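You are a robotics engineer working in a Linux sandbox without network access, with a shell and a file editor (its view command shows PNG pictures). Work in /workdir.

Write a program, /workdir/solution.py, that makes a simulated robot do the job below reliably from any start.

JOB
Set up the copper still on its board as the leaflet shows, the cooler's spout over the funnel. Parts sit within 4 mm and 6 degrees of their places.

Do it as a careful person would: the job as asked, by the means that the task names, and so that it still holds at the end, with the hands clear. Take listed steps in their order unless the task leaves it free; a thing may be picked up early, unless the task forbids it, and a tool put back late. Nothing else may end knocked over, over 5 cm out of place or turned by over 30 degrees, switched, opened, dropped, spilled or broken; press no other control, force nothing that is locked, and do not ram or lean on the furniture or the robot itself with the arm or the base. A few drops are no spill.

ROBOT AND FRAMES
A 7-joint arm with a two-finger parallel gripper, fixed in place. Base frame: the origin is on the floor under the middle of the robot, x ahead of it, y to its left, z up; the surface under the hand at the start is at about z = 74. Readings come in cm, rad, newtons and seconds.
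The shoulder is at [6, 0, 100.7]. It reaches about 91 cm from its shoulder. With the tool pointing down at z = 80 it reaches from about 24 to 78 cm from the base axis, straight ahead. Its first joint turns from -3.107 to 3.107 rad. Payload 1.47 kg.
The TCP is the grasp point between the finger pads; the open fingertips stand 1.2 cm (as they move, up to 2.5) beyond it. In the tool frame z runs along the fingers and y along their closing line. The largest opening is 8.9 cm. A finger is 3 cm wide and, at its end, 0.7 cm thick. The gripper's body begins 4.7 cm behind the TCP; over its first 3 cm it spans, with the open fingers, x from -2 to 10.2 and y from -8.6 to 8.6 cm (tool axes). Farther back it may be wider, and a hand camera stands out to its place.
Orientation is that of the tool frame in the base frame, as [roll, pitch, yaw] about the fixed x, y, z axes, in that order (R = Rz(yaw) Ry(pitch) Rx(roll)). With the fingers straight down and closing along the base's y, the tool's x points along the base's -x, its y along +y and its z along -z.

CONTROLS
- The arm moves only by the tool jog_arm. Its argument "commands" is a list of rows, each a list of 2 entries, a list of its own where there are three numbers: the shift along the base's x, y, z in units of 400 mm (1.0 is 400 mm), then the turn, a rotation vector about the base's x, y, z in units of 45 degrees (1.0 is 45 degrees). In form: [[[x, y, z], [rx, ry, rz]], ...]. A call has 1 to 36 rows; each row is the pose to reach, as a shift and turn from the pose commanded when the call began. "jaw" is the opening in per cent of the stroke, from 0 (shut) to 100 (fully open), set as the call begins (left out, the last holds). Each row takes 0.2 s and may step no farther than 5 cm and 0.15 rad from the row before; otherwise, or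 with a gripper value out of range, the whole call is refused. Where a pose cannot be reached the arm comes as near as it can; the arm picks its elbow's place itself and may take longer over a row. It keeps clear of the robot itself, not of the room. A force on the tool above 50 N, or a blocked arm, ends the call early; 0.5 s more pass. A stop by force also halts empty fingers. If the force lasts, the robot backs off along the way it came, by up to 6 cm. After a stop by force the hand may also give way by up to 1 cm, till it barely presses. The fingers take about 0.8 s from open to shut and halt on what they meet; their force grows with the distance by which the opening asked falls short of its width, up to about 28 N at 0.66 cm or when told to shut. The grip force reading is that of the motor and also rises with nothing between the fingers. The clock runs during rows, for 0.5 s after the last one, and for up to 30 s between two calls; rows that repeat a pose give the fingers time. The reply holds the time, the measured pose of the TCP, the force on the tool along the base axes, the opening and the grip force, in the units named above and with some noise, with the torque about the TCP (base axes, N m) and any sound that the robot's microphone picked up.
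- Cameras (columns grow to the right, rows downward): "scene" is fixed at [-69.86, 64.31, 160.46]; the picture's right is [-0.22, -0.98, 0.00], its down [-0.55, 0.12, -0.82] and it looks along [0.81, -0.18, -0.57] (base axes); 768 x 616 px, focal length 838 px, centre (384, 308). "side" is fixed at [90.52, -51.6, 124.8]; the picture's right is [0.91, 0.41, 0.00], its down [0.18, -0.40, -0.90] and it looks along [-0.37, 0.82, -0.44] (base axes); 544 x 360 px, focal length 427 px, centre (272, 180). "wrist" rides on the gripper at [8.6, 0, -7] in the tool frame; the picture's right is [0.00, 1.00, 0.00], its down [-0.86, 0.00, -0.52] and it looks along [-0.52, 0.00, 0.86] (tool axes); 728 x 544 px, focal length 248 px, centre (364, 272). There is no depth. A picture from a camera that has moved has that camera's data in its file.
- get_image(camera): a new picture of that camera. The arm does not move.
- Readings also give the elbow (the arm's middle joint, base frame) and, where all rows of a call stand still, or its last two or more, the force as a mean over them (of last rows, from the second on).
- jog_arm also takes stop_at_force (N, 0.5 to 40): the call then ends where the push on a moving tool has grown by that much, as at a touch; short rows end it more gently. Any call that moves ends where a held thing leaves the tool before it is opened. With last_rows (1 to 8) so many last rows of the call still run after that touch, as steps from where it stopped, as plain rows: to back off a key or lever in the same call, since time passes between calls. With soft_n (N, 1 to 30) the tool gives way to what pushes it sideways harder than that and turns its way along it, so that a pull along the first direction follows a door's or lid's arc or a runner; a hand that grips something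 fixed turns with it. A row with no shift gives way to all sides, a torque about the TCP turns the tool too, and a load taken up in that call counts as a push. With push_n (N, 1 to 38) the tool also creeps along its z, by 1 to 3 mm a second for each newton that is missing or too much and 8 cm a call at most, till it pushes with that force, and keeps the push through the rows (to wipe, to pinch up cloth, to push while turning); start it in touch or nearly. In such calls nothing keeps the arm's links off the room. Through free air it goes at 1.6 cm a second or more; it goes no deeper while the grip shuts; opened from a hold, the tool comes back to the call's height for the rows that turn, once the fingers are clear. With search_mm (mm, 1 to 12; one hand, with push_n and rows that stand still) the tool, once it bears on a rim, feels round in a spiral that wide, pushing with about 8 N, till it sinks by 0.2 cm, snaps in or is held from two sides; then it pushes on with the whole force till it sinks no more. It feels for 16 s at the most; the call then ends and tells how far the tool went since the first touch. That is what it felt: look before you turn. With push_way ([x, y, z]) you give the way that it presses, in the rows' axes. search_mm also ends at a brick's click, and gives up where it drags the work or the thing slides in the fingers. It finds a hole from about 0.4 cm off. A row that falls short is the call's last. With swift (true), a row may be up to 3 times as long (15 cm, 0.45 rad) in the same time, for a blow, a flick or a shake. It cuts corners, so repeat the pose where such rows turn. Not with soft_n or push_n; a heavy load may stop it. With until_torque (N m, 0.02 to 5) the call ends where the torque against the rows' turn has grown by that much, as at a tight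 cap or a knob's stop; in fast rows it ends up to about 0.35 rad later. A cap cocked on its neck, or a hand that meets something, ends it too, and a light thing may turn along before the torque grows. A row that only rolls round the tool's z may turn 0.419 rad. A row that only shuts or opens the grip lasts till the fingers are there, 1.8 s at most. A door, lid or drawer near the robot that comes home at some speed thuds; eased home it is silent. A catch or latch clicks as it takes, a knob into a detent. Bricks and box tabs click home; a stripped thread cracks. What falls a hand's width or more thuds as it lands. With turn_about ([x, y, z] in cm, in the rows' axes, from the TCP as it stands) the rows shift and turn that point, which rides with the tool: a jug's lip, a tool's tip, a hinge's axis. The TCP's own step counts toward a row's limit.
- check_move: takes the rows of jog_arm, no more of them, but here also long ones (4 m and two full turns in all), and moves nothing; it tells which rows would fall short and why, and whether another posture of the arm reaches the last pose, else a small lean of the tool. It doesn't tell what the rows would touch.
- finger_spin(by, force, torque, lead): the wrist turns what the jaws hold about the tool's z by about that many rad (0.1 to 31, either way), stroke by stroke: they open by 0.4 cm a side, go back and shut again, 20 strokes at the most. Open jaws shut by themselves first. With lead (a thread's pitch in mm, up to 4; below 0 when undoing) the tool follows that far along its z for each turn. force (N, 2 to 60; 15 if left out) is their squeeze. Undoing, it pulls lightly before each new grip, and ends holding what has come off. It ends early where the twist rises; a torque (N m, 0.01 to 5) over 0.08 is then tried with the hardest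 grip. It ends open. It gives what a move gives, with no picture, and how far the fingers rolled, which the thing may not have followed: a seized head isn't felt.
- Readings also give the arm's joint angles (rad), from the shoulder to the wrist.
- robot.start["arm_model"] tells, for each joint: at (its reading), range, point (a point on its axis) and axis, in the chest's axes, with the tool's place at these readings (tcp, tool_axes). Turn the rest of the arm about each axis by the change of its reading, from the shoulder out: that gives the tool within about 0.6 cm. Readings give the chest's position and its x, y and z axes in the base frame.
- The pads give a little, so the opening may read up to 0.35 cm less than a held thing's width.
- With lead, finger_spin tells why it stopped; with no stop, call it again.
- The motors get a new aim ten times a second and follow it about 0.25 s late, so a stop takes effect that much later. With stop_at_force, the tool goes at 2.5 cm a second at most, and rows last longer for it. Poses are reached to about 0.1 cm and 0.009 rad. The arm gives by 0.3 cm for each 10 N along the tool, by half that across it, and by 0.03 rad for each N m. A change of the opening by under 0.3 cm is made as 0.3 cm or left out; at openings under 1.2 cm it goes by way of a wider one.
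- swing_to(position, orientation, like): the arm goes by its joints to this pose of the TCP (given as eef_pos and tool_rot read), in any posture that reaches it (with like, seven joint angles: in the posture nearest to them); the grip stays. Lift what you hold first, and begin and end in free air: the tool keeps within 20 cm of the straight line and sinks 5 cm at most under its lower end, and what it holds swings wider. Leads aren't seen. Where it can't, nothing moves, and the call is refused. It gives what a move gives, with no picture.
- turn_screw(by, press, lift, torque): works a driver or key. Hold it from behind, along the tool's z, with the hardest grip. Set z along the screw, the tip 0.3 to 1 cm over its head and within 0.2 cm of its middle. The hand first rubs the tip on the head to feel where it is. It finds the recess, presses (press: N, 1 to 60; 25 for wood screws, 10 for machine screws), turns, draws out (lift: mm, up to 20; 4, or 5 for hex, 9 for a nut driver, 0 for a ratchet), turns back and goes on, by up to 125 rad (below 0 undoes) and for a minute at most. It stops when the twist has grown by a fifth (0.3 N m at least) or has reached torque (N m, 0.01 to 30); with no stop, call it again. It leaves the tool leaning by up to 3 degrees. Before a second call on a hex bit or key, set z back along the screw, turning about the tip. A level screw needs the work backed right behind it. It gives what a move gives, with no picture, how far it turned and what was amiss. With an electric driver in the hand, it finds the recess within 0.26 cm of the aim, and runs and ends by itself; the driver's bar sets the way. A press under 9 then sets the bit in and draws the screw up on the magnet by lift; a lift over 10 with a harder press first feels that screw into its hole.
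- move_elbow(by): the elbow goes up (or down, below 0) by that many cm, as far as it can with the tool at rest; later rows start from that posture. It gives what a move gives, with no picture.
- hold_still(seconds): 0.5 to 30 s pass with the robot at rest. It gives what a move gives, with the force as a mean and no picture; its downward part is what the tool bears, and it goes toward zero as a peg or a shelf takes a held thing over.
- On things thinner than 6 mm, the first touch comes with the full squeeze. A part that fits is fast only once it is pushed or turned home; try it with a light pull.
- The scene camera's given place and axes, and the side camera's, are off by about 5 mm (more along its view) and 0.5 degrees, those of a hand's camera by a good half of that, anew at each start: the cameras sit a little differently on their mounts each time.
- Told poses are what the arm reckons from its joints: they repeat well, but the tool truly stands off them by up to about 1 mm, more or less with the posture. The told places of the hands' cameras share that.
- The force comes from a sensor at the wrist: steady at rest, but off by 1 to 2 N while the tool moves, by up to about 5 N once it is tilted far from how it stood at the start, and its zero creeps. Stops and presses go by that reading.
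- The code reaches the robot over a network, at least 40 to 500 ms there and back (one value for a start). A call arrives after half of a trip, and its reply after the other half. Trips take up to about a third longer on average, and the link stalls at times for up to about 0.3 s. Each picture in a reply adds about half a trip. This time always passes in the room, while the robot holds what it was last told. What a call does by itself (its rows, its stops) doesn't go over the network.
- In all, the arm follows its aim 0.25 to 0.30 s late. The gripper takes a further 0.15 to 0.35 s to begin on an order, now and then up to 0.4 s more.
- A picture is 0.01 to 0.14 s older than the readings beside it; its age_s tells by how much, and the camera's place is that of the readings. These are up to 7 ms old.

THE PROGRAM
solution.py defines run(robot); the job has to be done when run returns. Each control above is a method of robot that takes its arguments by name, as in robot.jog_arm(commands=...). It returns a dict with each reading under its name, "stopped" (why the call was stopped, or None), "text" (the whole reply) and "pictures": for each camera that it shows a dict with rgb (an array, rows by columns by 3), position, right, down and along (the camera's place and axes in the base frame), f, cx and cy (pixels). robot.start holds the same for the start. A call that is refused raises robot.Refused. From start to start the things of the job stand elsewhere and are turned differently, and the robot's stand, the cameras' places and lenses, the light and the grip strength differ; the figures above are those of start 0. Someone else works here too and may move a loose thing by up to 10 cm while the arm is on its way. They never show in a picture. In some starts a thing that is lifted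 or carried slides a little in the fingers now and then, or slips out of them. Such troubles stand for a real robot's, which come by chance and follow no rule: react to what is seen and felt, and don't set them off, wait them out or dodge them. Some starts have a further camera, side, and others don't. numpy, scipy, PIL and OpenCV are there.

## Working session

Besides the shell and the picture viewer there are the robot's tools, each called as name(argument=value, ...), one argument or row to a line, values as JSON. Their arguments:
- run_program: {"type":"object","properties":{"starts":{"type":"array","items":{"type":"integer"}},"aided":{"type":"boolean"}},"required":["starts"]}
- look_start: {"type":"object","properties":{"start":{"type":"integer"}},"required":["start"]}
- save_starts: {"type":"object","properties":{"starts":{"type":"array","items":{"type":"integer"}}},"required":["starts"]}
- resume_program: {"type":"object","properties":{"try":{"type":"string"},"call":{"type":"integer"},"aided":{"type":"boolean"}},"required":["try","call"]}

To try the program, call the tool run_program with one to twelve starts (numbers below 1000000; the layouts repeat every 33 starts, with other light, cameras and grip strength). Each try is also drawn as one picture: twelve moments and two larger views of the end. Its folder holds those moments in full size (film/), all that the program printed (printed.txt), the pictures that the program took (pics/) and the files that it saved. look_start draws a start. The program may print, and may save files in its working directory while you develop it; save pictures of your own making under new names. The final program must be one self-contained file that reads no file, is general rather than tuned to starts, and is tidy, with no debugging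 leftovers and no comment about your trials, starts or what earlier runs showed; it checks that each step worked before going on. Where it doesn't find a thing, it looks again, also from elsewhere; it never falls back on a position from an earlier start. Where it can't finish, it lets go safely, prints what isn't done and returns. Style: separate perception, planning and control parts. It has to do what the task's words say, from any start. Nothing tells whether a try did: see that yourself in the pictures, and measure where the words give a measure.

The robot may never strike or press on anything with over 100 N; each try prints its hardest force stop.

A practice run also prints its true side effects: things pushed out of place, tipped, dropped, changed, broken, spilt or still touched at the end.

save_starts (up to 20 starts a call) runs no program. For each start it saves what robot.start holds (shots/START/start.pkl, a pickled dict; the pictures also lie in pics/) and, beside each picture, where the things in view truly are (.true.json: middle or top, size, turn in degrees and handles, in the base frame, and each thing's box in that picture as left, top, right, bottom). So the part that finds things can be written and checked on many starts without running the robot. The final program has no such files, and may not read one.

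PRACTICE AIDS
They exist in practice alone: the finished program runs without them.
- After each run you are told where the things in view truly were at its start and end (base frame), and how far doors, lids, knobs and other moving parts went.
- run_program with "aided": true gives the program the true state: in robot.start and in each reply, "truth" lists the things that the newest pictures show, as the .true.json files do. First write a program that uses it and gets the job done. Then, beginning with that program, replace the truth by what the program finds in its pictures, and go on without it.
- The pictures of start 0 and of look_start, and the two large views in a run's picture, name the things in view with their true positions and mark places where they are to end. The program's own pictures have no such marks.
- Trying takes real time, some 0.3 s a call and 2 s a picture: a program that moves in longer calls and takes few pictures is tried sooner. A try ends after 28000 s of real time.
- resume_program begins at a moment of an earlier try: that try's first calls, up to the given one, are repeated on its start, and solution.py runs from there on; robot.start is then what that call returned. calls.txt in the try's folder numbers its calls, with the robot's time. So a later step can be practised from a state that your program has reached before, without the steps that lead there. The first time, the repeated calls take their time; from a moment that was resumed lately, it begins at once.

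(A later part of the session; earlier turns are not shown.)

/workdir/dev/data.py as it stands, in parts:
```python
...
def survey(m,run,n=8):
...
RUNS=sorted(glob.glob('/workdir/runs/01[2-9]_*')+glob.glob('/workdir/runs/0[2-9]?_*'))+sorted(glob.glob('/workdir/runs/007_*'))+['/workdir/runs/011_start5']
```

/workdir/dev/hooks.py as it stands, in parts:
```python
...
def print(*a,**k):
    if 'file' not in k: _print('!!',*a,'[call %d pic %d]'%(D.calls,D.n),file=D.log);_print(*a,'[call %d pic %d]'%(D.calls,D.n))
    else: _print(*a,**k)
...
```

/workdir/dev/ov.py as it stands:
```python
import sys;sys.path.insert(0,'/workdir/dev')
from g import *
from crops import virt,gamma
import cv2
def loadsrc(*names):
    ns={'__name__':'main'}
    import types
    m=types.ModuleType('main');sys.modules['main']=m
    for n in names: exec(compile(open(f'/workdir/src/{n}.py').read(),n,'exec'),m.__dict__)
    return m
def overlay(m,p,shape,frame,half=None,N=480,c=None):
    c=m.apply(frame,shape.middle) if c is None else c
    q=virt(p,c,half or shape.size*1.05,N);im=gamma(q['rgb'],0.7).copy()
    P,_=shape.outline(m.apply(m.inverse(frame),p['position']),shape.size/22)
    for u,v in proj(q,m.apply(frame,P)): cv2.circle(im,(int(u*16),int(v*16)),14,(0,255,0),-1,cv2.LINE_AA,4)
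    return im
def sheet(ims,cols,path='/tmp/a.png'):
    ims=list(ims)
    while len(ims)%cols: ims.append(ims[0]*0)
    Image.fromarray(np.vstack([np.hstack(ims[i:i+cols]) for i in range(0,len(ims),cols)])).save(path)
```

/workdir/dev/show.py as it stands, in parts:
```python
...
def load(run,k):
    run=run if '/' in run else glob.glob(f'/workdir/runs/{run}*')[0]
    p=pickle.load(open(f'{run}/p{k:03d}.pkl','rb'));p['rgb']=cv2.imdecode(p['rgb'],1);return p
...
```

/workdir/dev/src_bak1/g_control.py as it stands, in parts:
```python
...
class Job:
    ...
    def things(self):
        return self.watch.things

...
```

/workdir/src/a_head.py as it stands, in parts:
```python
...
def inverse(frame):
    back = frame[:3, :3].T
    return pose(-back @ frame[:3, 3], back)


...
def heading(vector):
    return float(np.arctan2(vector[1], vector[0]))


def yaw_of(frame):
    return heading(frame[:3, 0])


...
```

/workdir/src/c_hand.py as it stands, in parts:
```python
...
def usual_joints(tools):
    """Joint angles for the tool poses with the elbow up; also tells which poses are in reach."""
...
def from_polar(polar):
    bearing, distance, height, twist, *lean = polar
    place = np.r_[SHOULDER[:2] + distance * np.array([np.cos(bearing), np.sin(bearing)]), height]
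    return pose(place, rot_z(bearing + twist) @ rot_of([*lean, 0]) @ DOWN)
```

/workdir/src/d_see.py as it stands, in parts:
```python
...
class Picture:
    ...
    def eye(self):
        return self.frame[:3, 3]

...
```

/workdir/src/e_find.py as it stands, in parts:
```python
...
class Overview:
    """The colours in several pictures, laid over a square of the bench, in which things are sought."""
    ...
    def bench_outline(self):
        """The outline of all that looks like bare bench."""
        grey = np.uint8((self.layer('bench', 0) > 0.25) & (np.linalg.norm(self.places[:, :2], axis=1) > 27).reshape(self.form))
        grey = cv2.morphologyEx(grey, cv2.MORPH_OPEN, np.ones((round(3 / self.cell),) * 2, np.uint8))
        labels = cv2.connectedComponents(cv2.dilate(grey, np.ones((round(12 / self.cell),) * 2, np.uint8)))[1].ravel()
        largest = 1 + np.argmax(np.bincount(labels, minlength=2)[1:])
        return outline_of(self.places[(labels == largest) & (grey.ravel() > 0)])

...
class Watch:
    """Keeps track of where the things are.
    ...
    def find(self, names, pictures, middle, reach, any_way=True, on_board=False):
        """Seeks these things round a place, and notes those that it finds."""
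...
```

View /tmp/b.png

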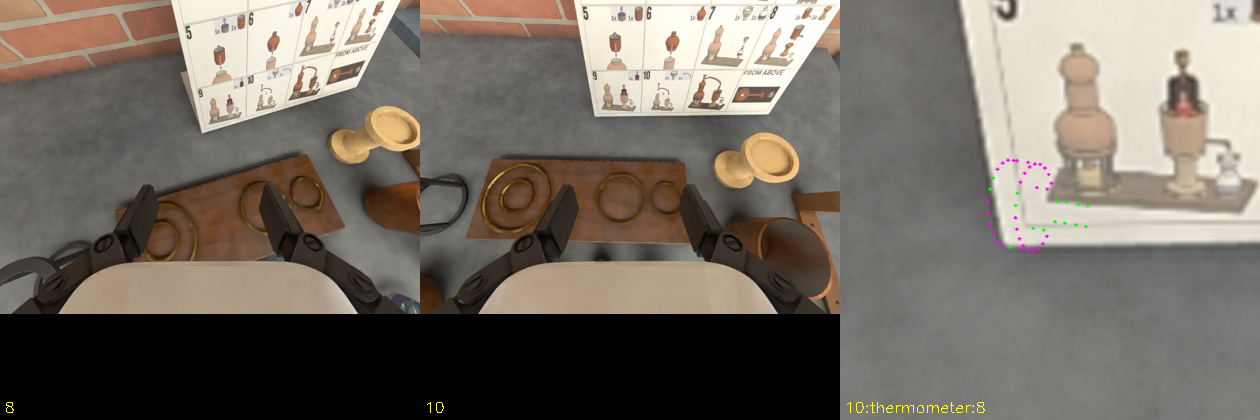

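View /tmp/a.png

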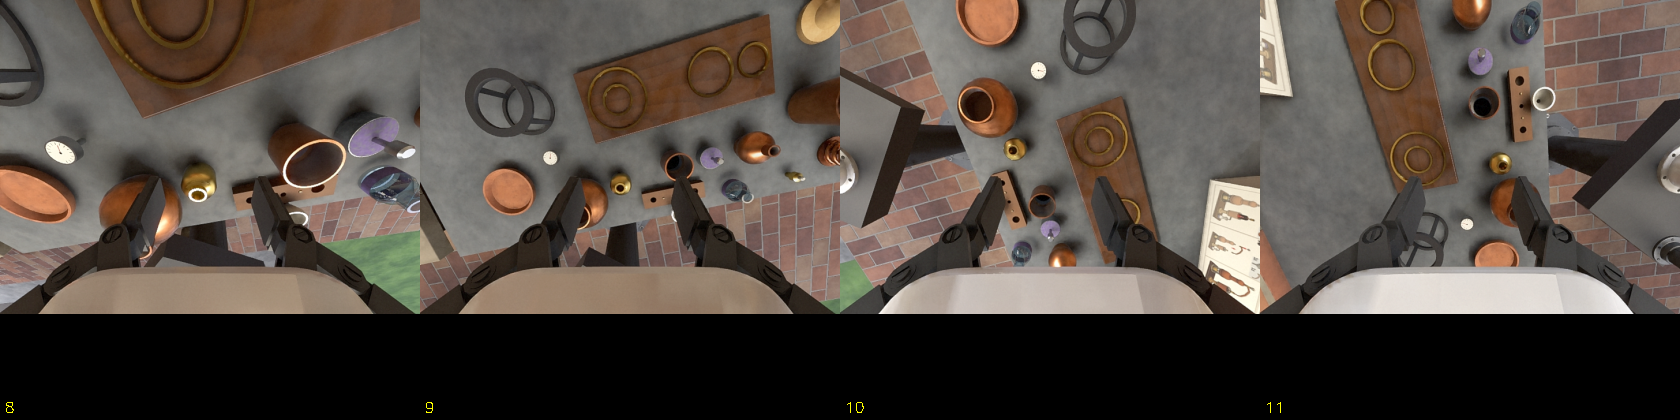

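```bash
cd /workdir; sed -n '/^== column/,$p' runs/016_start7/log.txt | cut -c1-175 | grep -v '^ \[pic' | head -130
```

```text
== column call 76 383s tilt 0 [-0.47 42.77 79.52 -0.05  0.   -0.  ] [-0.22 54.57 96.49 -0.04 -0.   -0.  ] q3 -0.7
  call 77 jog_arm {'jaw': 92.3} -> [ 44.11 -19.46  86.52] F [-0.2 -0.3 -0.5] open 8.28 0.1 
  follow column sc 1.04 sup 0.93 n 227 moved [-0.03 -0.05  0.  ] 0.0deg err [ 0.08  0.03 -0.  ] lean 0.0/0
  call 79 jog_arm {'stop_at_force': 4.0} -> [ 44.07 -19.43  79.56] F [-0.5 -0.1 -0.4] open 8.28 0.1 
  call 80 jog_arm {'jaw': 0.0} -> [ 44.06 -19.4   79.59] F [-0.2  0.  -0.4] open 5.75 27.7 
  call 82 jog_arm {} -> [ 44.1  -19.43  97.71] F [-0.5 -0.4 -0.2] open 2.83 2.3 stopped in row 7: the held thing left the tool; the commande
!! Setback: the arm did not get through (stopped in row 7: the held thing left the tool; the commanded pose is now the measured one). [call 82 pic 25]
!! Setback: the column has slipped. [call 82 pic 25]
!! Setback: the column has slipped. [call 83 pic 25]
  check helmet sc 0.29 sup 0.18 n 67 moved [-0.   -0.01  0.  ] 0.0deg err [0.13 1.33 0.  ] lean 0.0/0
  at_seat column sc 0.22 sup 0.30 n 124 moved [-0.01 -0.02 -0.  ] 0.0deg err [16.94  8.74 16.96] lean 0.0/0
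  _sight helmet sc 0.52 sup 0.25 n 103  err [11.87 10.41  0.85] lean 124.2/0 at [ 53.86 -17.51  80.63] 9s
  _sight column sc 0.99 sup 0.78 n 239  err [ 0.06  0.05 -0.  ] lean 0.0/0 at [ 42.36 -20.65  74.  ] 1s
  follow helmet sc 0.37 sup 0.16 n 204 moved [0.78 0.   0.04] 3.0deg err [12.82 10.5   0.86] lean 124.8/0
  at_seat helmet sc 0.08 sup 0.17 n 40 moved [-0.51  0.02 -0.  ] 0.0deg err [-1.14 10.17 21.57] lean 0.0/0
  _sight helmet sc 0.50 sup 0.24 n 374  err [18.65  8.48  1.48] lean 66.7/0 at [ 58.26 -22.41  77.72] 13s
  follow helmet sc 0.37 sup 0.12 n 278 moved [1.27 0.35 0.01] 2.4deg err [19.93  8.67  1.48] lean 66.9/0
  at_seat helmet sc -0.02 sup 0.11 n 447 moved [-0.03 -0.03  0.  ] 0.0deg err [-0.67 10.12 21.57] lean 0.0/0
  _sight helmet sc 0.57 sup 0.34 n 429  err [16.69  0.43  0.84] lean 125.4/0 at [ 57.98 -32.86  80.68] 16s
  follow helmet sc 0.59 sup 0.36 n 241 moved [ 0.28 -0.99 -0.21] 3.5deg err [17.02 -0.45  0.81] lean 121.9/0
== column call 124 582s tilt 0 [-0.52 41.82 79.52 -0.01  0.   -0.  ] [-0.22 54.57 96.49 -0.04 -0.   -0.  ] q3 -0.8
  call 125 jog_arm {'jaw': 92.3} -> [ 42.31 -20.65  86.44] F [ 0.2 -0.6  0.1] open 8.21 0.0 
  follow column sc 1.06 sup 0.94 n 226 moved [ 0.01 -0.06  0.  ] 0.0deg err [ 0.07 -0.01 -0.  ] lean 0.0/0
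  call 127 jog_arm {'stop_at_force': 4.0} -> [ 42.45 -20.76  79.51] F [ 0.1 -0.5 -0.1] open 8.21 0.1 
  call 128 jog_arm {'jaw': 0.0} -> [ 42.42 -20.72  79.53] F [-0.3 -0.1 -0.2] open 5.75 27.7 
  in_hand column sc 0.91 sup 0.91 n 196 moved [-0.01 -0.   -0.  ] 0.2deg err [ 0.08  0.06 -0.02] lean 0.4/0
  settle pot sc 0.85 sup 0.85 n 185 moved [-0.   -0.02 -0.  ] 0.0deg err [ 0.04  0.04 -0.03] lean 0.0/0
  call 132 jog_arm {'stop_at_force': 3.0} -> [ 59.33 -12.02  96.53] F [ 0.3 -0.7  0. ] open 5.75 27.6 stopped in row 18: the force on the tool changed by as much 
  touch short 0.05 [ 0.01 -0.04  0.05]
  call 133 jog_arm {'jaw': 92.3} -> [ 59.33 -12.02  96.53] F [ 0.3 -0.4 -0.3] open 8.21 0.0 
  at_seat column sc 0.96 sup 0.86 n 227 moved [-0.01 -0.01  0.  ] 0.0deg err [ 0.04 -0.01 -0.03] lean 0.0/0
  PLACED column misfit 0.14 [0.09 0.05 0.  ] TRUE [0.1 0.1 0. ] 0
== basket call 135 617s tilt 10 [-1.04 52.08 80.9  -0.01 -0.   -0.17] [-0.22 54.79 99.47 -0.04 -0.   -0.17] q3 -0.7
  call 136 jog_arm {'jaw': 42.8} -> [ 31.9  -43.81  87.79] F [ 0.2 -0.6  0.1] open 3.75 0.0 
  follow basket sc 1.11 sup 0.91 n 158 moved [-0.03 -0.03  0.  ] 0.0deg err [ 0.02 -0.04 -0.  ] lean 0.0/0
  call 138 jog_arm {'stop_at_force': 4.0} -> [ 32.57 -44.77  80.9 ] F [ 0.1 -0.2  0.1] open 3.75 0.1 
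  call 139 jog_arm {'jaw': 0.0} -> [ 32.56 -44.77  80.9 ] F [ 0.2 -0.3 -0.2] open 1.36 27.9 
  in_hand basket sc 0.72 sup 0.72 n 144 moved [-0.05  0.01  0.02] 0.2deg err [ 0.09  0.02 -0.01] lean 0.5/1
  settle column sc 0.74 sup 0.74 n 137 moved [ 0.01 -0.    0.  ] 0.0deg err [ 0.05 -0.02 -0.03] lean 0.0/0
  call 143 jog_arm {'stop_at_force': 3.0} -> [ 59.44 -12.09  99.47] F [-0.1 -0.8  0.3] open 1.36 28.1 stopped in row 27: the force on the tool changed by as much 
  touch short 0.03 [-0.03 -0.07  0.03]
  call 144 jog_arm {'jaw': 27.0} -> [ 59.44 -12.09  99.46] F [ 0.2 -0.5 -0.1] open 2.44 0.2 
  at_seat basket sc 0.76 sup 0.65 n 124 moved [0.03 0.07 0.  ] 0.0deg err [ 0.05 -0.02 -0.03] lean 0.0/0
  PLACED basket misfit 0.02 [0.1  0.06 0.  ] TRUE [ 0.1  0.1 -0. ] 0
!! Stopped: the helmet cannot be reached. [call 149 pic 51]
!! Not done: helmet, flask, funnel, pedestal, bucket, coil, pipe, thermometer. [call 149 pic 51]
!! real 789s [call 149 pic 51]
```

```bash
cd /workdir; grep -E '^==|PLACED|!!|touch' runs/016_start11/log.txt | cut -c1-150; sed -n '/^== thermometer/,$p' runs/016_start11/log.txt | cut -c1-175
```

```text
== burner call 18 174s tilt 0 [ 0.61 43.22 77.41  0.17  0.   -0.  ] [ 0.58 58.98 79.01  0.03  0.   -0.  ] q3 0.6
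  touch short 0.12 [-0.03  0.01  0.12]
  PLACED burner misfit 0.34 [ 0.01  0.13 -0.  ] TRUE [-0.05  0.18  0.  ] 0
== wick call 29 230s tilt 0 [-0.06 48.1  78.3   0.06  0.   -0.  ] [ 0.58 59.12 82.68  0.03  0.   -0.  ] q3 0.6
  touch short -0.02 [-0.01  0.03 -0.02]
  PLACED wick misfit 0.01 [-0.    0.16  0.  ] TRUE [-0.05  0.18 -0.05] 0
== stand call 40 266s tilt 10 [ 0.72 73.29 82.07 -0.84  0.05 -0.17] [ 0.5  56.83 83.68 -0.43  0.05 -0.17] q3 0.6
  touch short 0.00 [-0.   -0.05  0.  ]
  PLACED stand misfit 0.25 [ 0.09 -0.04 -0.01] TRUE [ 0.14 -0.05 -0.  ] 0
== dish call 51 314s tilt 27 [ 1.09 62.27 77.53  0.48  0.47 -0.  ] [ 0.49 54.79 86.31 -0.67  0.47 -0.  ] q3 0.5
  touch short -0.00 [ 0.02 -0.01 -0.  ]
  PLACED dish misfit 0.26 [ 0.19 -0.07  0.02] TRUE [ 0.14 -0.05 -0.  ] 0
== pot call 65 355s tilt 0 [ 0.91 39.25 83.31 -0.13  0.   -0.  ] [ 0.58 59.01 93.09  0.03 -0.   -0.  ] q3 0.7
  touch short -0.03 [ 0.04 -0.   -0.03]
  PLACED pot misfit 0.16 [ 0.04  0.05 -0.01] TRUE [ 0.08  0.02 -0.  ] 0
== column call 76 386s tilt 0 [ 0.34 44.54 79.52 -0.08  0.   -0.  ] [ 0.57 59.07 96.51  0.03 -0.   -0.  ] q3 0.8
  touch short -0.00 [ 0.04  0.07 -0.  ]
  PLACED column misfit 0.20 [ 0.03  0.1  -0.  ] TRUE [0.02 0.1  0.  ] 0
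== basket call 87 423s tilt 10 [ 0.24 53.48 80.91  0.03  0.   -0.17] [ 0.58 59.32 99.49  0.03 -0.   -0.17] q3 0.8
  touch short 0.06 [0.01 0.03 0.06]
  PLACED basket misfit 0.12 [0.03 0.03 0.  ] TRUE [ 0.08  0.02 -0.  ] 0
== helmet call 98 462s tilt 0 [ 0.08 55.35 82.45 -0.08 -0.    0.  ] [  0.57  59.09 104.03   0.03  -0.    -0.  ] q3 0.9
  touch short 0.02 [-0.02  0.01  0.02]
  PLACED helmet misfit 0.19 [-0.04  0.06 -0.01] TRUE [ 0.02  0.1  -0.  ] 0
== flask call 109 500s tilt 10 [-0.15 58.31 80.86 -0.12  0.   -0.17] [ 0.19 71.99 82.45 -0.11  0.   -0.17] q3 0.9
  touch short 0.08 [0.05 0.06 0.08]
  PLACED flask misfit 0.03 [ 0.   -0.01 -0.01] TRUE [-0.03 -0.16  0.  ] 0
== funnel call 126 545s tilt 10 [ 0.5  33.8  77.99 -1.29 -0.   -0.17] [ 0.19 72.27 83.67 -0.11  0.   -0.17] q3 1.1
  touch short 0.00 [-0.01  0.03  0.  ]
  PLACED funnel misfit 0.05 [0.02 0.03 0.01] TRUE [-0.02 -0.02 -0.  ] 0
== pedestal call 137 595s tilt 38 [ 0.03 83.86 82.85 -0.03 -0.   -0.66] [ 0.29 67.14 84.43  0.05  0.   -0.66] q3 0.6
  touch short 0.03 [ 0.07 -0.    0.03]
  PLACED pedestal misfit 0.23 [0.08 0.04 0.  ] TRUE [ 0.09 -0.05  0.  ] 0
== bucket call 148 629s tilt 5 [-0.05 66.53 82.93  1.33 -0.08 -0.  ] [ 0.33 63.43 93.11  1.07 -0.08 -0.  ] q3 0.5
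  touch short -0.03 [ 0.02 -0.02 -0.03]
  PLACED bucket misfit 0.67 [ 0.14  0.03 -0.01] TRUE [ 0.15 -0.02  0.  ] 0
== coil call 165 683s tilt 10 [-0.26 67.95 85.98  0.   -0.   -0.17] [ 0.29 67.13 97.26  0.05  0.   -0.17] q3 1.2
  touch short 0.02 [0.05 0.04 0.02]
  PLACED coil misfit 0.22 [0.17 0.08 0.  ] TRUE [ 0.17  0.01 -0.  ] 0
== pipe call 176 725s tilt 31 [-0.16 82.29 85.01  0.87 -0.51 -0.19] [  0.43  62.07 106.29   1.94  -0.51  -0.19] q3 0.7
  touch short 0.05 [-0.01  0.    0.05]
  PLACED pipe misfit 0.13 [0.06 0.11 0.  ] TRUE [0.06 0.09 0.05] 0
== thermometer call 189 769s tilt 10 [ 0.83 61.09 77.79 -0.04 -0.   -0.17] [  0.58  59.02 108.53  -0.76   0.    -0.17] q3 0.0
  touch short 0.08 [ 0.02 -0.07  0.08]
  PLACED thermometer misfit 0.15 [0.13 0.1  0.  ] TRUE [0.08 0.02 0.  ] 0
!! Setback: not where it was: the coil. [call 202 pic 61]
!! Stopped: the coil cannot be reached. [call 215 pic 66]
!! Not done: coil, pipe, thermometer. [call 215 pic 66]
!! real 1042s [call 215 pic 66]
== thermometer call 189 769s tilt 10 [ 0.83 61.09 77.79 -0.04 -0.   -0.17] [  0.58  59.02 108.53  -0.76   0.    -0.17] q3 0.0
  call 190 jog_arm {'jaw': 63.1} -> [46.45 44.19 84.73] F [-0.3  0.   0. ] open 5.61 0.1 
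 [pic 57 call 191 774s]
  follow thermometer sc 0.95 sup 0.74 n 117 moved [-0.    0.04 -0.  ] 0.0deg err [ 0.09 -0.02  0.05] lean 0.0/0
  call 192 jog_arm {'stop_at_force': 4.0} -> [47.26 45.02 77.76] F [-0.2  0.  -0.3] open 5.61 0.0 
  call 193 jog_arm {'jaw': 0.0} -> [47.26 45.01 77.78] F [-0.2 -0.4  0. ] open 3.07 28.0 
 [pic 58 call 196 792s]
  in_hand thermometer sc 0.97 sup 0.97 n 73 moved [-0.03  0.01 -0.01] 0.2deg err [ 0.09  0.   -0.  ] lean 0.1/0
  settle pipe sc 0.57 sup 0.57 n 252 moved [0.02 0.01 0.  ] 0.2deg err [ 0.05 -0.02 -0.06] lean 0.0/0 dyaw -0.2
  call 197 jog_arm {'stop_at_force': 3.0} -> [ 55.44  32.1  108.59] F [-0.7 -0.2  0.5] open 3.07 27.9 stopped in row 21: the force on the tool changed by as much 
  touch short 0.08 [ 0.02 -0.07  0.08]
  call 198 jog_arm {'jaw': 63.1} -> [ 55.43  32.1  108.59] F [-0.7  0.   0. ] open 5.64 0.0 
 [pic 59 call 200 809s]
  at_seat thermometer sc 0.75 sup 0.59 n 117 moved [0.01 0.02 0.  ] 0.0deg err [ 0.13  0.02 -0.01] lean 0.0/0
  PLACED thermometer misfit 0.15 [0.13 0.1  0.  ] TRUE [0.08 0.02 0.  ] 0
 [pic 60 call 202 815s]
  check coil sc 0.24 sup 0.31 n 93 moved [ 0.02 -0.05 -0.  ] 0.0deg err [ 0.07 -0.07 -0.01] lean 0.0/0
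!! Setback: not where it was: the coil. [call 202 pic 61]
 [pic 61 call 204 819s]
 [pic 62 call 206 823s]
 [pic 63 call 208 827s]
  check leaflet sc 0.25 sup 0.21 n 204 moved [-0.08  0.03 -0.  ] 0.1deg 
  at_seat coil sc 0.46 sup 0.48 n 184 moved [0.07 0.08 0.  ] 0.0deg err [ 0.04  0.03 -0.01] lean 0.0/0
  _sight leaflet sc 1.11 sup 0.91 n 338   at [91.49 28.35 74.03] 4s
  _sight coil sc 0.62 sup 0.38 n 255  err [ -8.22   5.58 -12.53] lean 98.4/0 at [58.61 20.67 79.42] 13s
 [pic 64 call 210 867s]
  follow coil sc 0.45 sup 0.24 n 82 moved [-0.11 -0.04 -0.12] 1.2deg err [ -8.3    5.53 -12.53] lean 97.2/0
  at_seat coil sc 0.46 sup 0.48 n 253 moved [0.08 0.09 0.  ] 0.0deg err [ 0.04  0.04 -0.01] lean 0.0/0
  _sight coil sc 0.58 sup 0.34 n 333  err [ -7.82   5.22 -12.54] lean 98.5/0 at [59.02 20.31 79.42] 14s
 [pic 65 call 212 898s]
  follow coil sc 0.50 sup 0.28 n 80 moved [-0.   -0.04 -0.01] 0.2deg err [ -7.81   5.17 -12.54] lean 98.4/0
!! Stopped: the coil cannot be reached. [call 215 pic 66]
!! Not done: coil, pipe, thermometer. [call 215 pic 66]
!! real 1042s [call 215 pic 66]
```

```bash
cd /workdir; cat dev/t2.py dev/data.py dev/tr.py; python3 dev/show.py 016_start10 '3:thermometer!:8' '4:thermometer!:8' '6:thermometer!:8' '7:thermometer!:8' 0 1 2 7
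```

```text
from data import *
import time
m=loadsrc('a_head','b_shapes','c_hand','d_see','e_find')
def derr(n,f,T):
    if n=='cradle': n='pipe'
    if n not in T: return -1
    t=T[n];return round(float(np.linalg.norm(m.apply(f,[2.3*(n=='bucket'),0,t['size'][2]/2])-t['centre'])),1)
V='-v' in sys.argv
def log(w,n,b):
    global t
    L=sorted(getattr(w,'last',[]),key=lambda x:-x.score);w.last=[]
    if b.frame is None: print('  ',n,'none');return
    e=derr(n,b.frame,T);rival=[x for x in L if np.linalg.norm(m.apply(x.frame,m.SHAPES[n].middle)-m.apply(b.frame,m.SHAPES[n].middle))>3][:1]
    if V or b.score<.45 or e>1.2 or m.lean_of(b.frame)>.1 or (rival and rival[0].score>b.score-.2) or time.time()-t>25:
        print('  %-11s %.0fs'%(n,time.time()-t),' | '.join('%.2f s%.2f c%.2f k%.2f e%s l%.0f'%(x.score,x.support,x.colour,getattr(x,'coarse',0),derr(n,x.frame,T),np.degrees(m.lean_of(x.frame))) for x in [b]+[x for x in L if x is not b][:1]+rival))
    t=time.time()
_fa=m.Watch._fits_at
def fa(w,*a):
    r=_fa(w,*a);w.last=getattr(w,'last',[])+r;return r
m.Watch._fits_at=fa
_si=m.Watch._sight
def si(w,n,*a):
    r=_si(w,n,*a);log(w,n,r);return r
m.Watch._sight=si
for r in RUNS:
    if not any(a in r for a in sys.argv[1:]): continue
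    st,mt,P,F,T=survey(m,r);t0=t=time.time();print(r[-11:])
    w=m.Watch(np.eye(4),st['pictures']['wrist']);w.mount=mt
    az=m.heading(F['board'][:3,3]-m.SHOULDER);mid=m.SHOULDER+55*np.array([np.cos(az),np.sin(az),0])
    w.find_all(P,mid)
    print(' ->','%.0fs'%(time.time()-t0),'missing',w.missing,'bad',{n:derr(n,f,T) for n,f in w.things.items() if derr(n,f,T)>.35},mt.error[:3],np.degrees(mt.error[3:]),' '.join('%s%.0f'%(n[:3],100*v) for n,v in w.certainty.items()),flush=True)
    ims=[]
    for p in P[:6]:
        im=gamma(p.rgb,.8).copy()
        for n,f in w.things.items():
            for u,v in p.project(m.visible_edges(p,m.SHAPES[n],f)[0]): cv2.circle(im,(int(u),int(v)),int(n=='leaflet')*2,(0,255,0),-1)
        for u,v in p.project(np.c_[(o:=np.vstack([m.along_outline(w.bench,2),m.along_outline(w.field,1)])),0*o[:,0]+74]).clip(-9,999): cv2.circle(im,(int(u),int(v)),1,(255,255,0),-1)
        ims.append(im)
    sheet(ims[:4],2,'/tmp/%s.png'%r.split('/')[-1])
import sys;sys.path.insert(0,'/workdir/dev')
from ov import *
import tr
np.set_printoptions(suppress=True,linewidth=200,precision=2)
def survey(m,run,n=8):
    "-> start, mount, pictures, truth frames, raw truth"
    st=pickle.load(open(run+'/start.pkl','rb'))
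    tool=m.pose(st['eef_pos'],m.Rotation.from_euler('xyz',st['tool_rot']).as_matrix())
    mt=m.Mount(m.inverse(tool)@m.camera_pose(st['pictures']['wrist']));P=[];T={}
    for t in st.get('truth') or []: T[t['name']]=t
    for f in sorted(glob.glob(run+'/p0*.pkl'))[:7 if '012_' in run or '011_' in run else 8]:
        p=pickle.load(open(f,'rb'))
        if p['rgb'].ndim<3: p['rgb']=cv2.imdecode(p['rgb'],1)
        P.append(m.Picture(p,mt,m.pose(p['tcp'],p['R']),p['opening']))
        for t in p['truth'] or []: T[t['name']]=t
    return st,mt,P,tr.frames(m,T.values()),{tr.NAMES.get(k,k):v for k,v in T.items()}
RUNS=sorted(glob.glob('/workdir/runs/01[2-9]_*')+glob.glob('/workdir/runs/0[2-9]?_*'))+sorted(glob.glob('/workdir/runs/007_*'))+['/workdir/runs/011_start5']
"truth -> frames"
import numpy as np
NAMES={'still board':'board','spirit burner':'burner','wick holder':'wick','iron stand':'stand','clay heat dish':'dish','still pot':'pot','herb column':'column','lavender basket':'basket','onion helmet':'helmet','collecting flask':'flask','enamel funnel':'funnel','cooler pedestal':'pedestal','cooler bucket':'bucket','cooling coil':'coil','swan neck pipe':'pipe','dial thermometer':'thermometer'}
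def frames(m,L):
    F={}
    for t in L:
        if t['name'] not in NAMES: continue
        n=NAMES[t['name']];c=np.array(t['centre'],float);R=m.rot_z(np.radians(t['yaw']));h=t['size'][2]/2
        if t['tilt']>20: R=R@m.rot_y(np.radians(t['tilt']))
        F[n]=m.pose(c-R@[2.3*(n=='bucket'),0,h],R)
    return F
```

View /tmp/a.png

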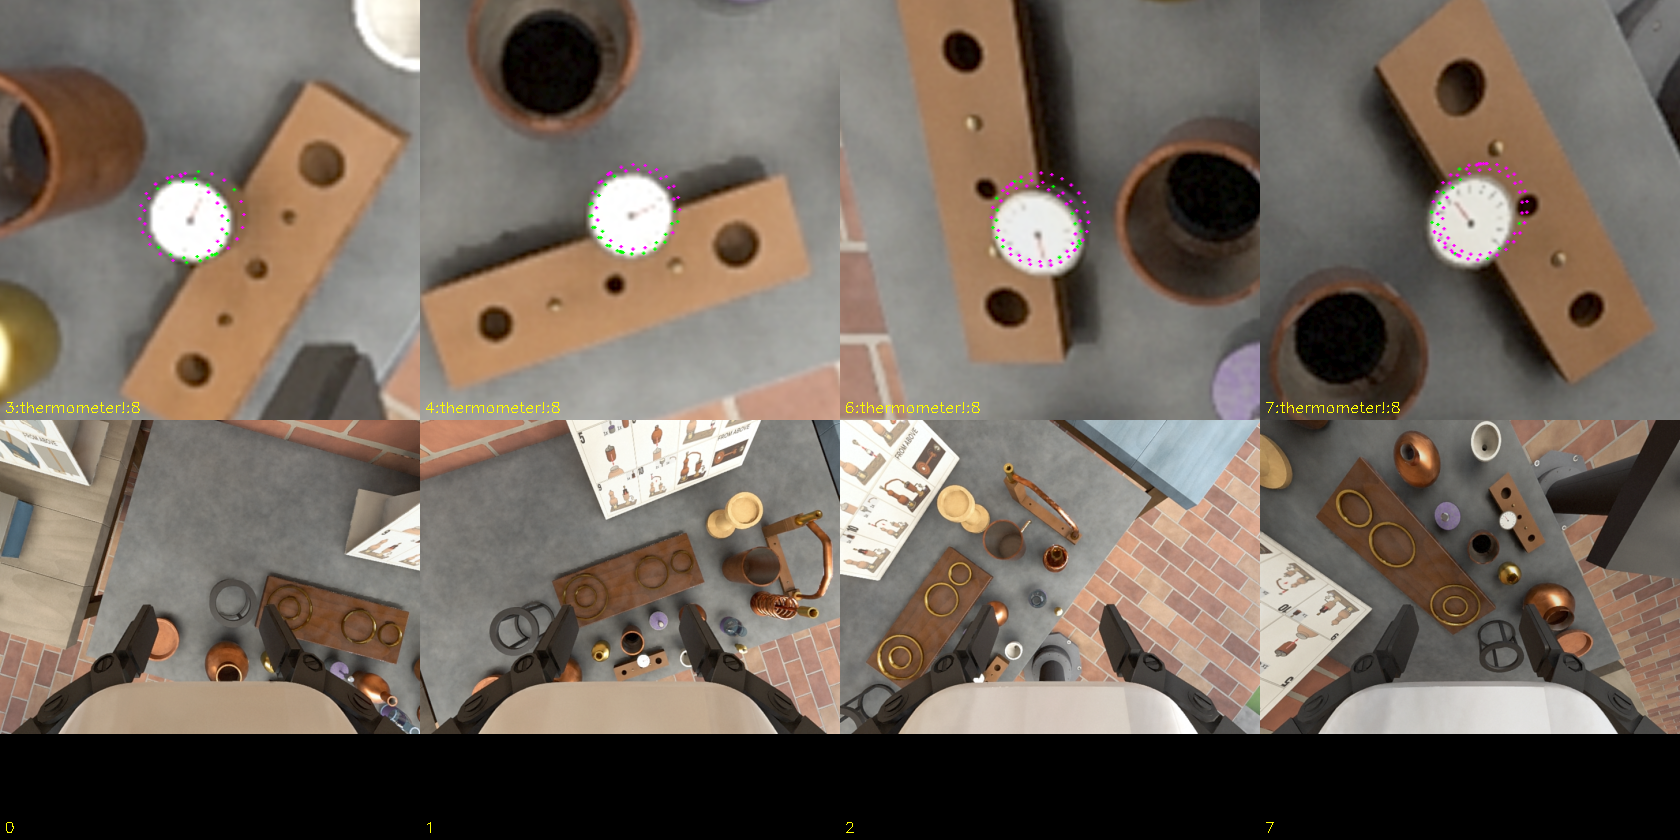

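```bash
cd /workdir; cat > dev/t4.py <<'E'
from data import *
import time
m=loadsrc('a_head','b_shapes','c_hand','d_see','e_find')
for r in RUNS:
    if not any(a in r for a in sys.argv[1:]): continue
    st,mt,P,F,T=survey(m,r);t0=time.time()
    w=m.Watch(np.eye(4),st['pictures']['wrist']);w.mount=mt
    az=m.heading(F['board'][:3,3]-m.SHOULDER);mid=m.SHOULDER+55*np.array([np.cos(az),np.sin(az),0])
    w.field=m.Overview(P,mid,75,1.0).bench_outline();w.things['board']=F['board']
    L=[]
    _fa=m.Watch._fits_at
    def fa(s,n,fr,p):
        x=_fa(s,n,fr,p);L.append((len(fr),fr[0],x));return x
    w._fits_at=lambda *a:fa(w,*a)
    w.find(['leaflet'],P,mid,66,False)
    print(r[-11:],'%.0fs'%(time.time()-t0))
    for k,f0,x in L:
        rel=m.inverse(F['board'])
        print('   ',k,(rel@f0)[:2,3],round(np.degrees(m.yaw_of(rel@f0))),' | '.join('%.2f n%d %s %.0f'%(s.score,s.count,(rel@s.frame)[:2,3],np.degrees(m.yaw_of(rel@s.frame))) for s in x))
E
cd dev; (OMP_NUM_THREADS=1 python3 t4.py 016_ 014_ > /tmp/o1 & OMP_NUM_THREADS=1 python3 t4.py 012_ > /tmp/o2; wait); cat /tmp/o1 /tmp/o2
```

```text
/014_start0 5s
    4 [25.96 16.24] 5 0.86 n339 [26.17 16.95] 5 | 0.77 n338 [26.31 17.31] 6 | 0.83 n336 [27.25 17.05] 5
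    5 [14.31 35.18] 83 0.25 n318 [11.01 36.76] 78 | 0.32 n276 [15.19 38.25] 83 | 0.32 n242 [15.05 35.21] 89
/014_start3 4s
    4 [28.72 23.11] 165 0.79 n45 [28.86 23.11] 162 | 0.84 n52 [28.24 22.28] 163 | 0.78 n68 [27.85 23.06] 170
016_start10 5s
    5 [21.3  24.99] -168 0.70 n122 [20.19 28.2 ] -175 | 0.29 n261 [20.3 21.5] -171 | 0.37 n221 [20.93 26.28] -165
016_start11 5s
    6 [18.83 26.  ] -175 0.94 n88 [17.96 25.68] -178 | 0.94 n88 [17.94 25.76] -178 | 0.68 n40 [20.51 22.82] 174
/016_start3 5s
    4 [23.52 18.43] 165 0.48 n26 [26.36 18.5 ] 162 | 0.48 n16 [26.05 17.07] 158 | 0.80 n67 [26.8  20.18] 164
    4 [26.12 17.89] -15 0.87 n218 [26.79 18.67] -15 | 0.73 n217 [26.96 19.05] -13 | 0.79 n223 [25.62 18.98] -15
/016_start7 5s
    3 [26.56 21.31] 180 0.42 n246 [26.83 21.1 ] 179 | 0.66 n127 [27.44 26.04] 178 | 0.45 n226 [29.19 22.27] -178
    11 [20.51 34.51] 111 0.51 n103 [20.07 37.  ] 117 | 0.45 n103 [20.78 37.26] 115 | 0.37 n117 [20.29 34.48] 112
    13 [26.8  21.47] -30 0.89 n316 [26.25 16.2 ] -12 | 0.60 n307 [26.62 17.53] -7 | 0.59 n312 [27.18 16.16] -10
012_start67 3s
    5 [23.36 17.98] 10 0.80 n330 [23.34 17.75] 11 | 0.82 n329 [23.34 17.75] 11 | 0.73 n327 [23.2  18.16] 10
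012_start72 4s
    7 [23.32 14.6 ] -9 0.78 n366 [21.1 15.1] -14 | 0.77 n365 [21.13 15.27] -14 | 0.68 n358 [22.04 15.53] -11
    6 [17.9 34. ] 104 0.50 n228 [12.97 34.12] 111 | 0.42 n223 [14.12 34.34] 108 | 0.30 n230 [17.04 32.99] 96
012_start78 5s
    5 [24.16 19.36] -3 1.04 n231 [23.91 19.82] -6 | 0.74 n224 [23.64 20.69] -9 | 1.02 n231 [23.92 19.82] -6
    4 [24.35 19.34] 177 0.89 n59 [24.13 24.07] 172 | 0.80 n73 [23.53 19.27] 171 | 0.60 n80 [24.25 19.93] 173
012_start83 3s
    2 [22.89 21.9 ] 0 0.84 n326 [22.68 22.25] -2 | 0.86 n326 [22.68 22.26] -2
012_start92 3s
    3 [26.88 19.19] -5 0.79 n287 [27.01 19.08] -5 | 0.71 n282 [27.23 19.97] -4 | 0.76 n282 [27.11 19.99] -6
012_start98 3s
    3 [-19.24 -14.96] -178 0.99 n282 [-19.16 -14.95] -179 | 0.97 n282 [-19.16 -14.94] -179 | 0.92 n281 [-20.25 -14.98] -179
```

```bash
cd /workdir; cat > dev/t3.py <<'E'
from data import *
m=loadsrc('a_head','b_shapes','c_hand','d_see','e_find','f_plan')
for d in (50,56,62,68):
  for z in (90,97,104,112,120):
    T=np.array([m.from_polar([0,d,z,0,0,-l]) for l in (.3,.45,.6,.75,.9)]);q,ok=m.usual_joints(T)
    print(d,z,' '.join('%5.2f%s'%(a[5],' ' if o else '*') for a,o in zip(q,ok)),'q2 %.2f q4 %.2f'%(q[2,1],q[2,3]))
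st=pickle.load(open('/workdir/runs/016_start10/start.pkl','rb'));print([j['range'] for j in st['arm_model']['joints']] if 'joints' in st['arm_model'] else st['arm_model'])
E
cd dev; OMP_NUM_THREADS=1 python3 t3.py; python3 show.py 016_start11 '52:coil!' '53:coil!' '54:coil!' '55:coil!' '60:coil!' '61:coil!' '62:coil!' '63:coil!'
```

```text
50 90  0.49   0.25  -0.01  -0.28  -0.58  q2 -0.04 q4 2.58
50 97  0.70   0.47   0.23  -0.03  -0.31  q2 -0.20 q4 2.51
50 104  0.90   0.68   0.46   0.21  -0.05  q2 -0.31 q4 2.39
50 112  1.13   0.92   0.69   0.46   0.22  q2 -0.36 q4 2.20
50 120  1.37   1.14   0.92   0.69   0.46  q2 -0.34 q4 1.96
56 90  0.54   0.29   0.04  -0.23  -0.51  q2 0.14 q4 2.37
56 97  0.73   0.49   0.24  -0.01  -0.28  q2 -0.01 q4 2.30
56 104  0.92   0.69   0.45   0.20  -0.06  q2 -0.10 q4 2.19
56 112  1.15   0.92   0.68   0.44   0.19  q2 -0.15 q4 2.01
56 120  1.40   1.15   0.91   0.67   0.42  q2 -0.14 q4 1.77
62 90  0.62   0.36   0.11  -0.16  -0.42  q2 0.30 q4 2.14
62 97  0.79   0.54   0.29   0.03  -0.23  q2 0.18 q4 2.08
62 104  0.98   0.73   0.48   0.23  -0.03  q2 0.09 q4 1.97
62 112  1.21   0.95   0.70   0.45   0.20  q2 0.05 q4 1.79
62 120  1.50   1.20   0.94   0.68   0.42  q2 0.07 q4 1.54
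68 90  0.72   0.46   0.20  -0.06  -0.32  q2 0.47 q4 1.88
68 97  0.89   0.63   0.36   0.10  -0.16  q2 0.36 q4 1.82
68 104  1.08   0.81   0.54   0.28   0.02  q2 0.29 q4 1.71
68 112  1.35   1.04   0.76   0.50   0.23  q2 0.26 q4 1.52
68 120  1.88*  1.34   1.01   0.73   0.46  q2 0.31 q4 1.23
{'at': [0.83776, -0.23736, -0.23771, 2.05792, -0.0576, 1.31476, -2.51991], 'range': [[-3.05433, 3.05433], [-2.02458, 2.05949], [-3.05433, 3.05433], [-0.05236, 3.15905], [-3.05433, 3.05433], [-1.65806, 3.10669], [-3.05433, 3.05433]], 'point': [[6.0, 0.0, 0.0], [6.0, 0.0, 0.0], [1.39, -5.12, 28.48], [5.63, -2.26, 29.68], [34.42, 17.8, 28.5], [34.42, 17.8, 28.5], [40.61, 22.22, 18.81]], 'axis': [[0.0, 0.0, 1.0], [-0.7432, 0.6691, 0.0], [-0.1574, -0.1748, 0.9719], [-0.5692, 0.8204, 0.0554], [0.7868, 0.563, -0.2529], [-0.582, 0.8132, -0.0004], [0.0006, 0.0, -1.0]], 'slides': [False, False, False, False, False, False, False], 'tcp': [40.62, 22.22, 3.83], 'tool_axes': [[-1.0, 0.0006, -0.0006], [0.0006, 1.0, 0.0], [0.0006, 0.0, -1.0]]}
```

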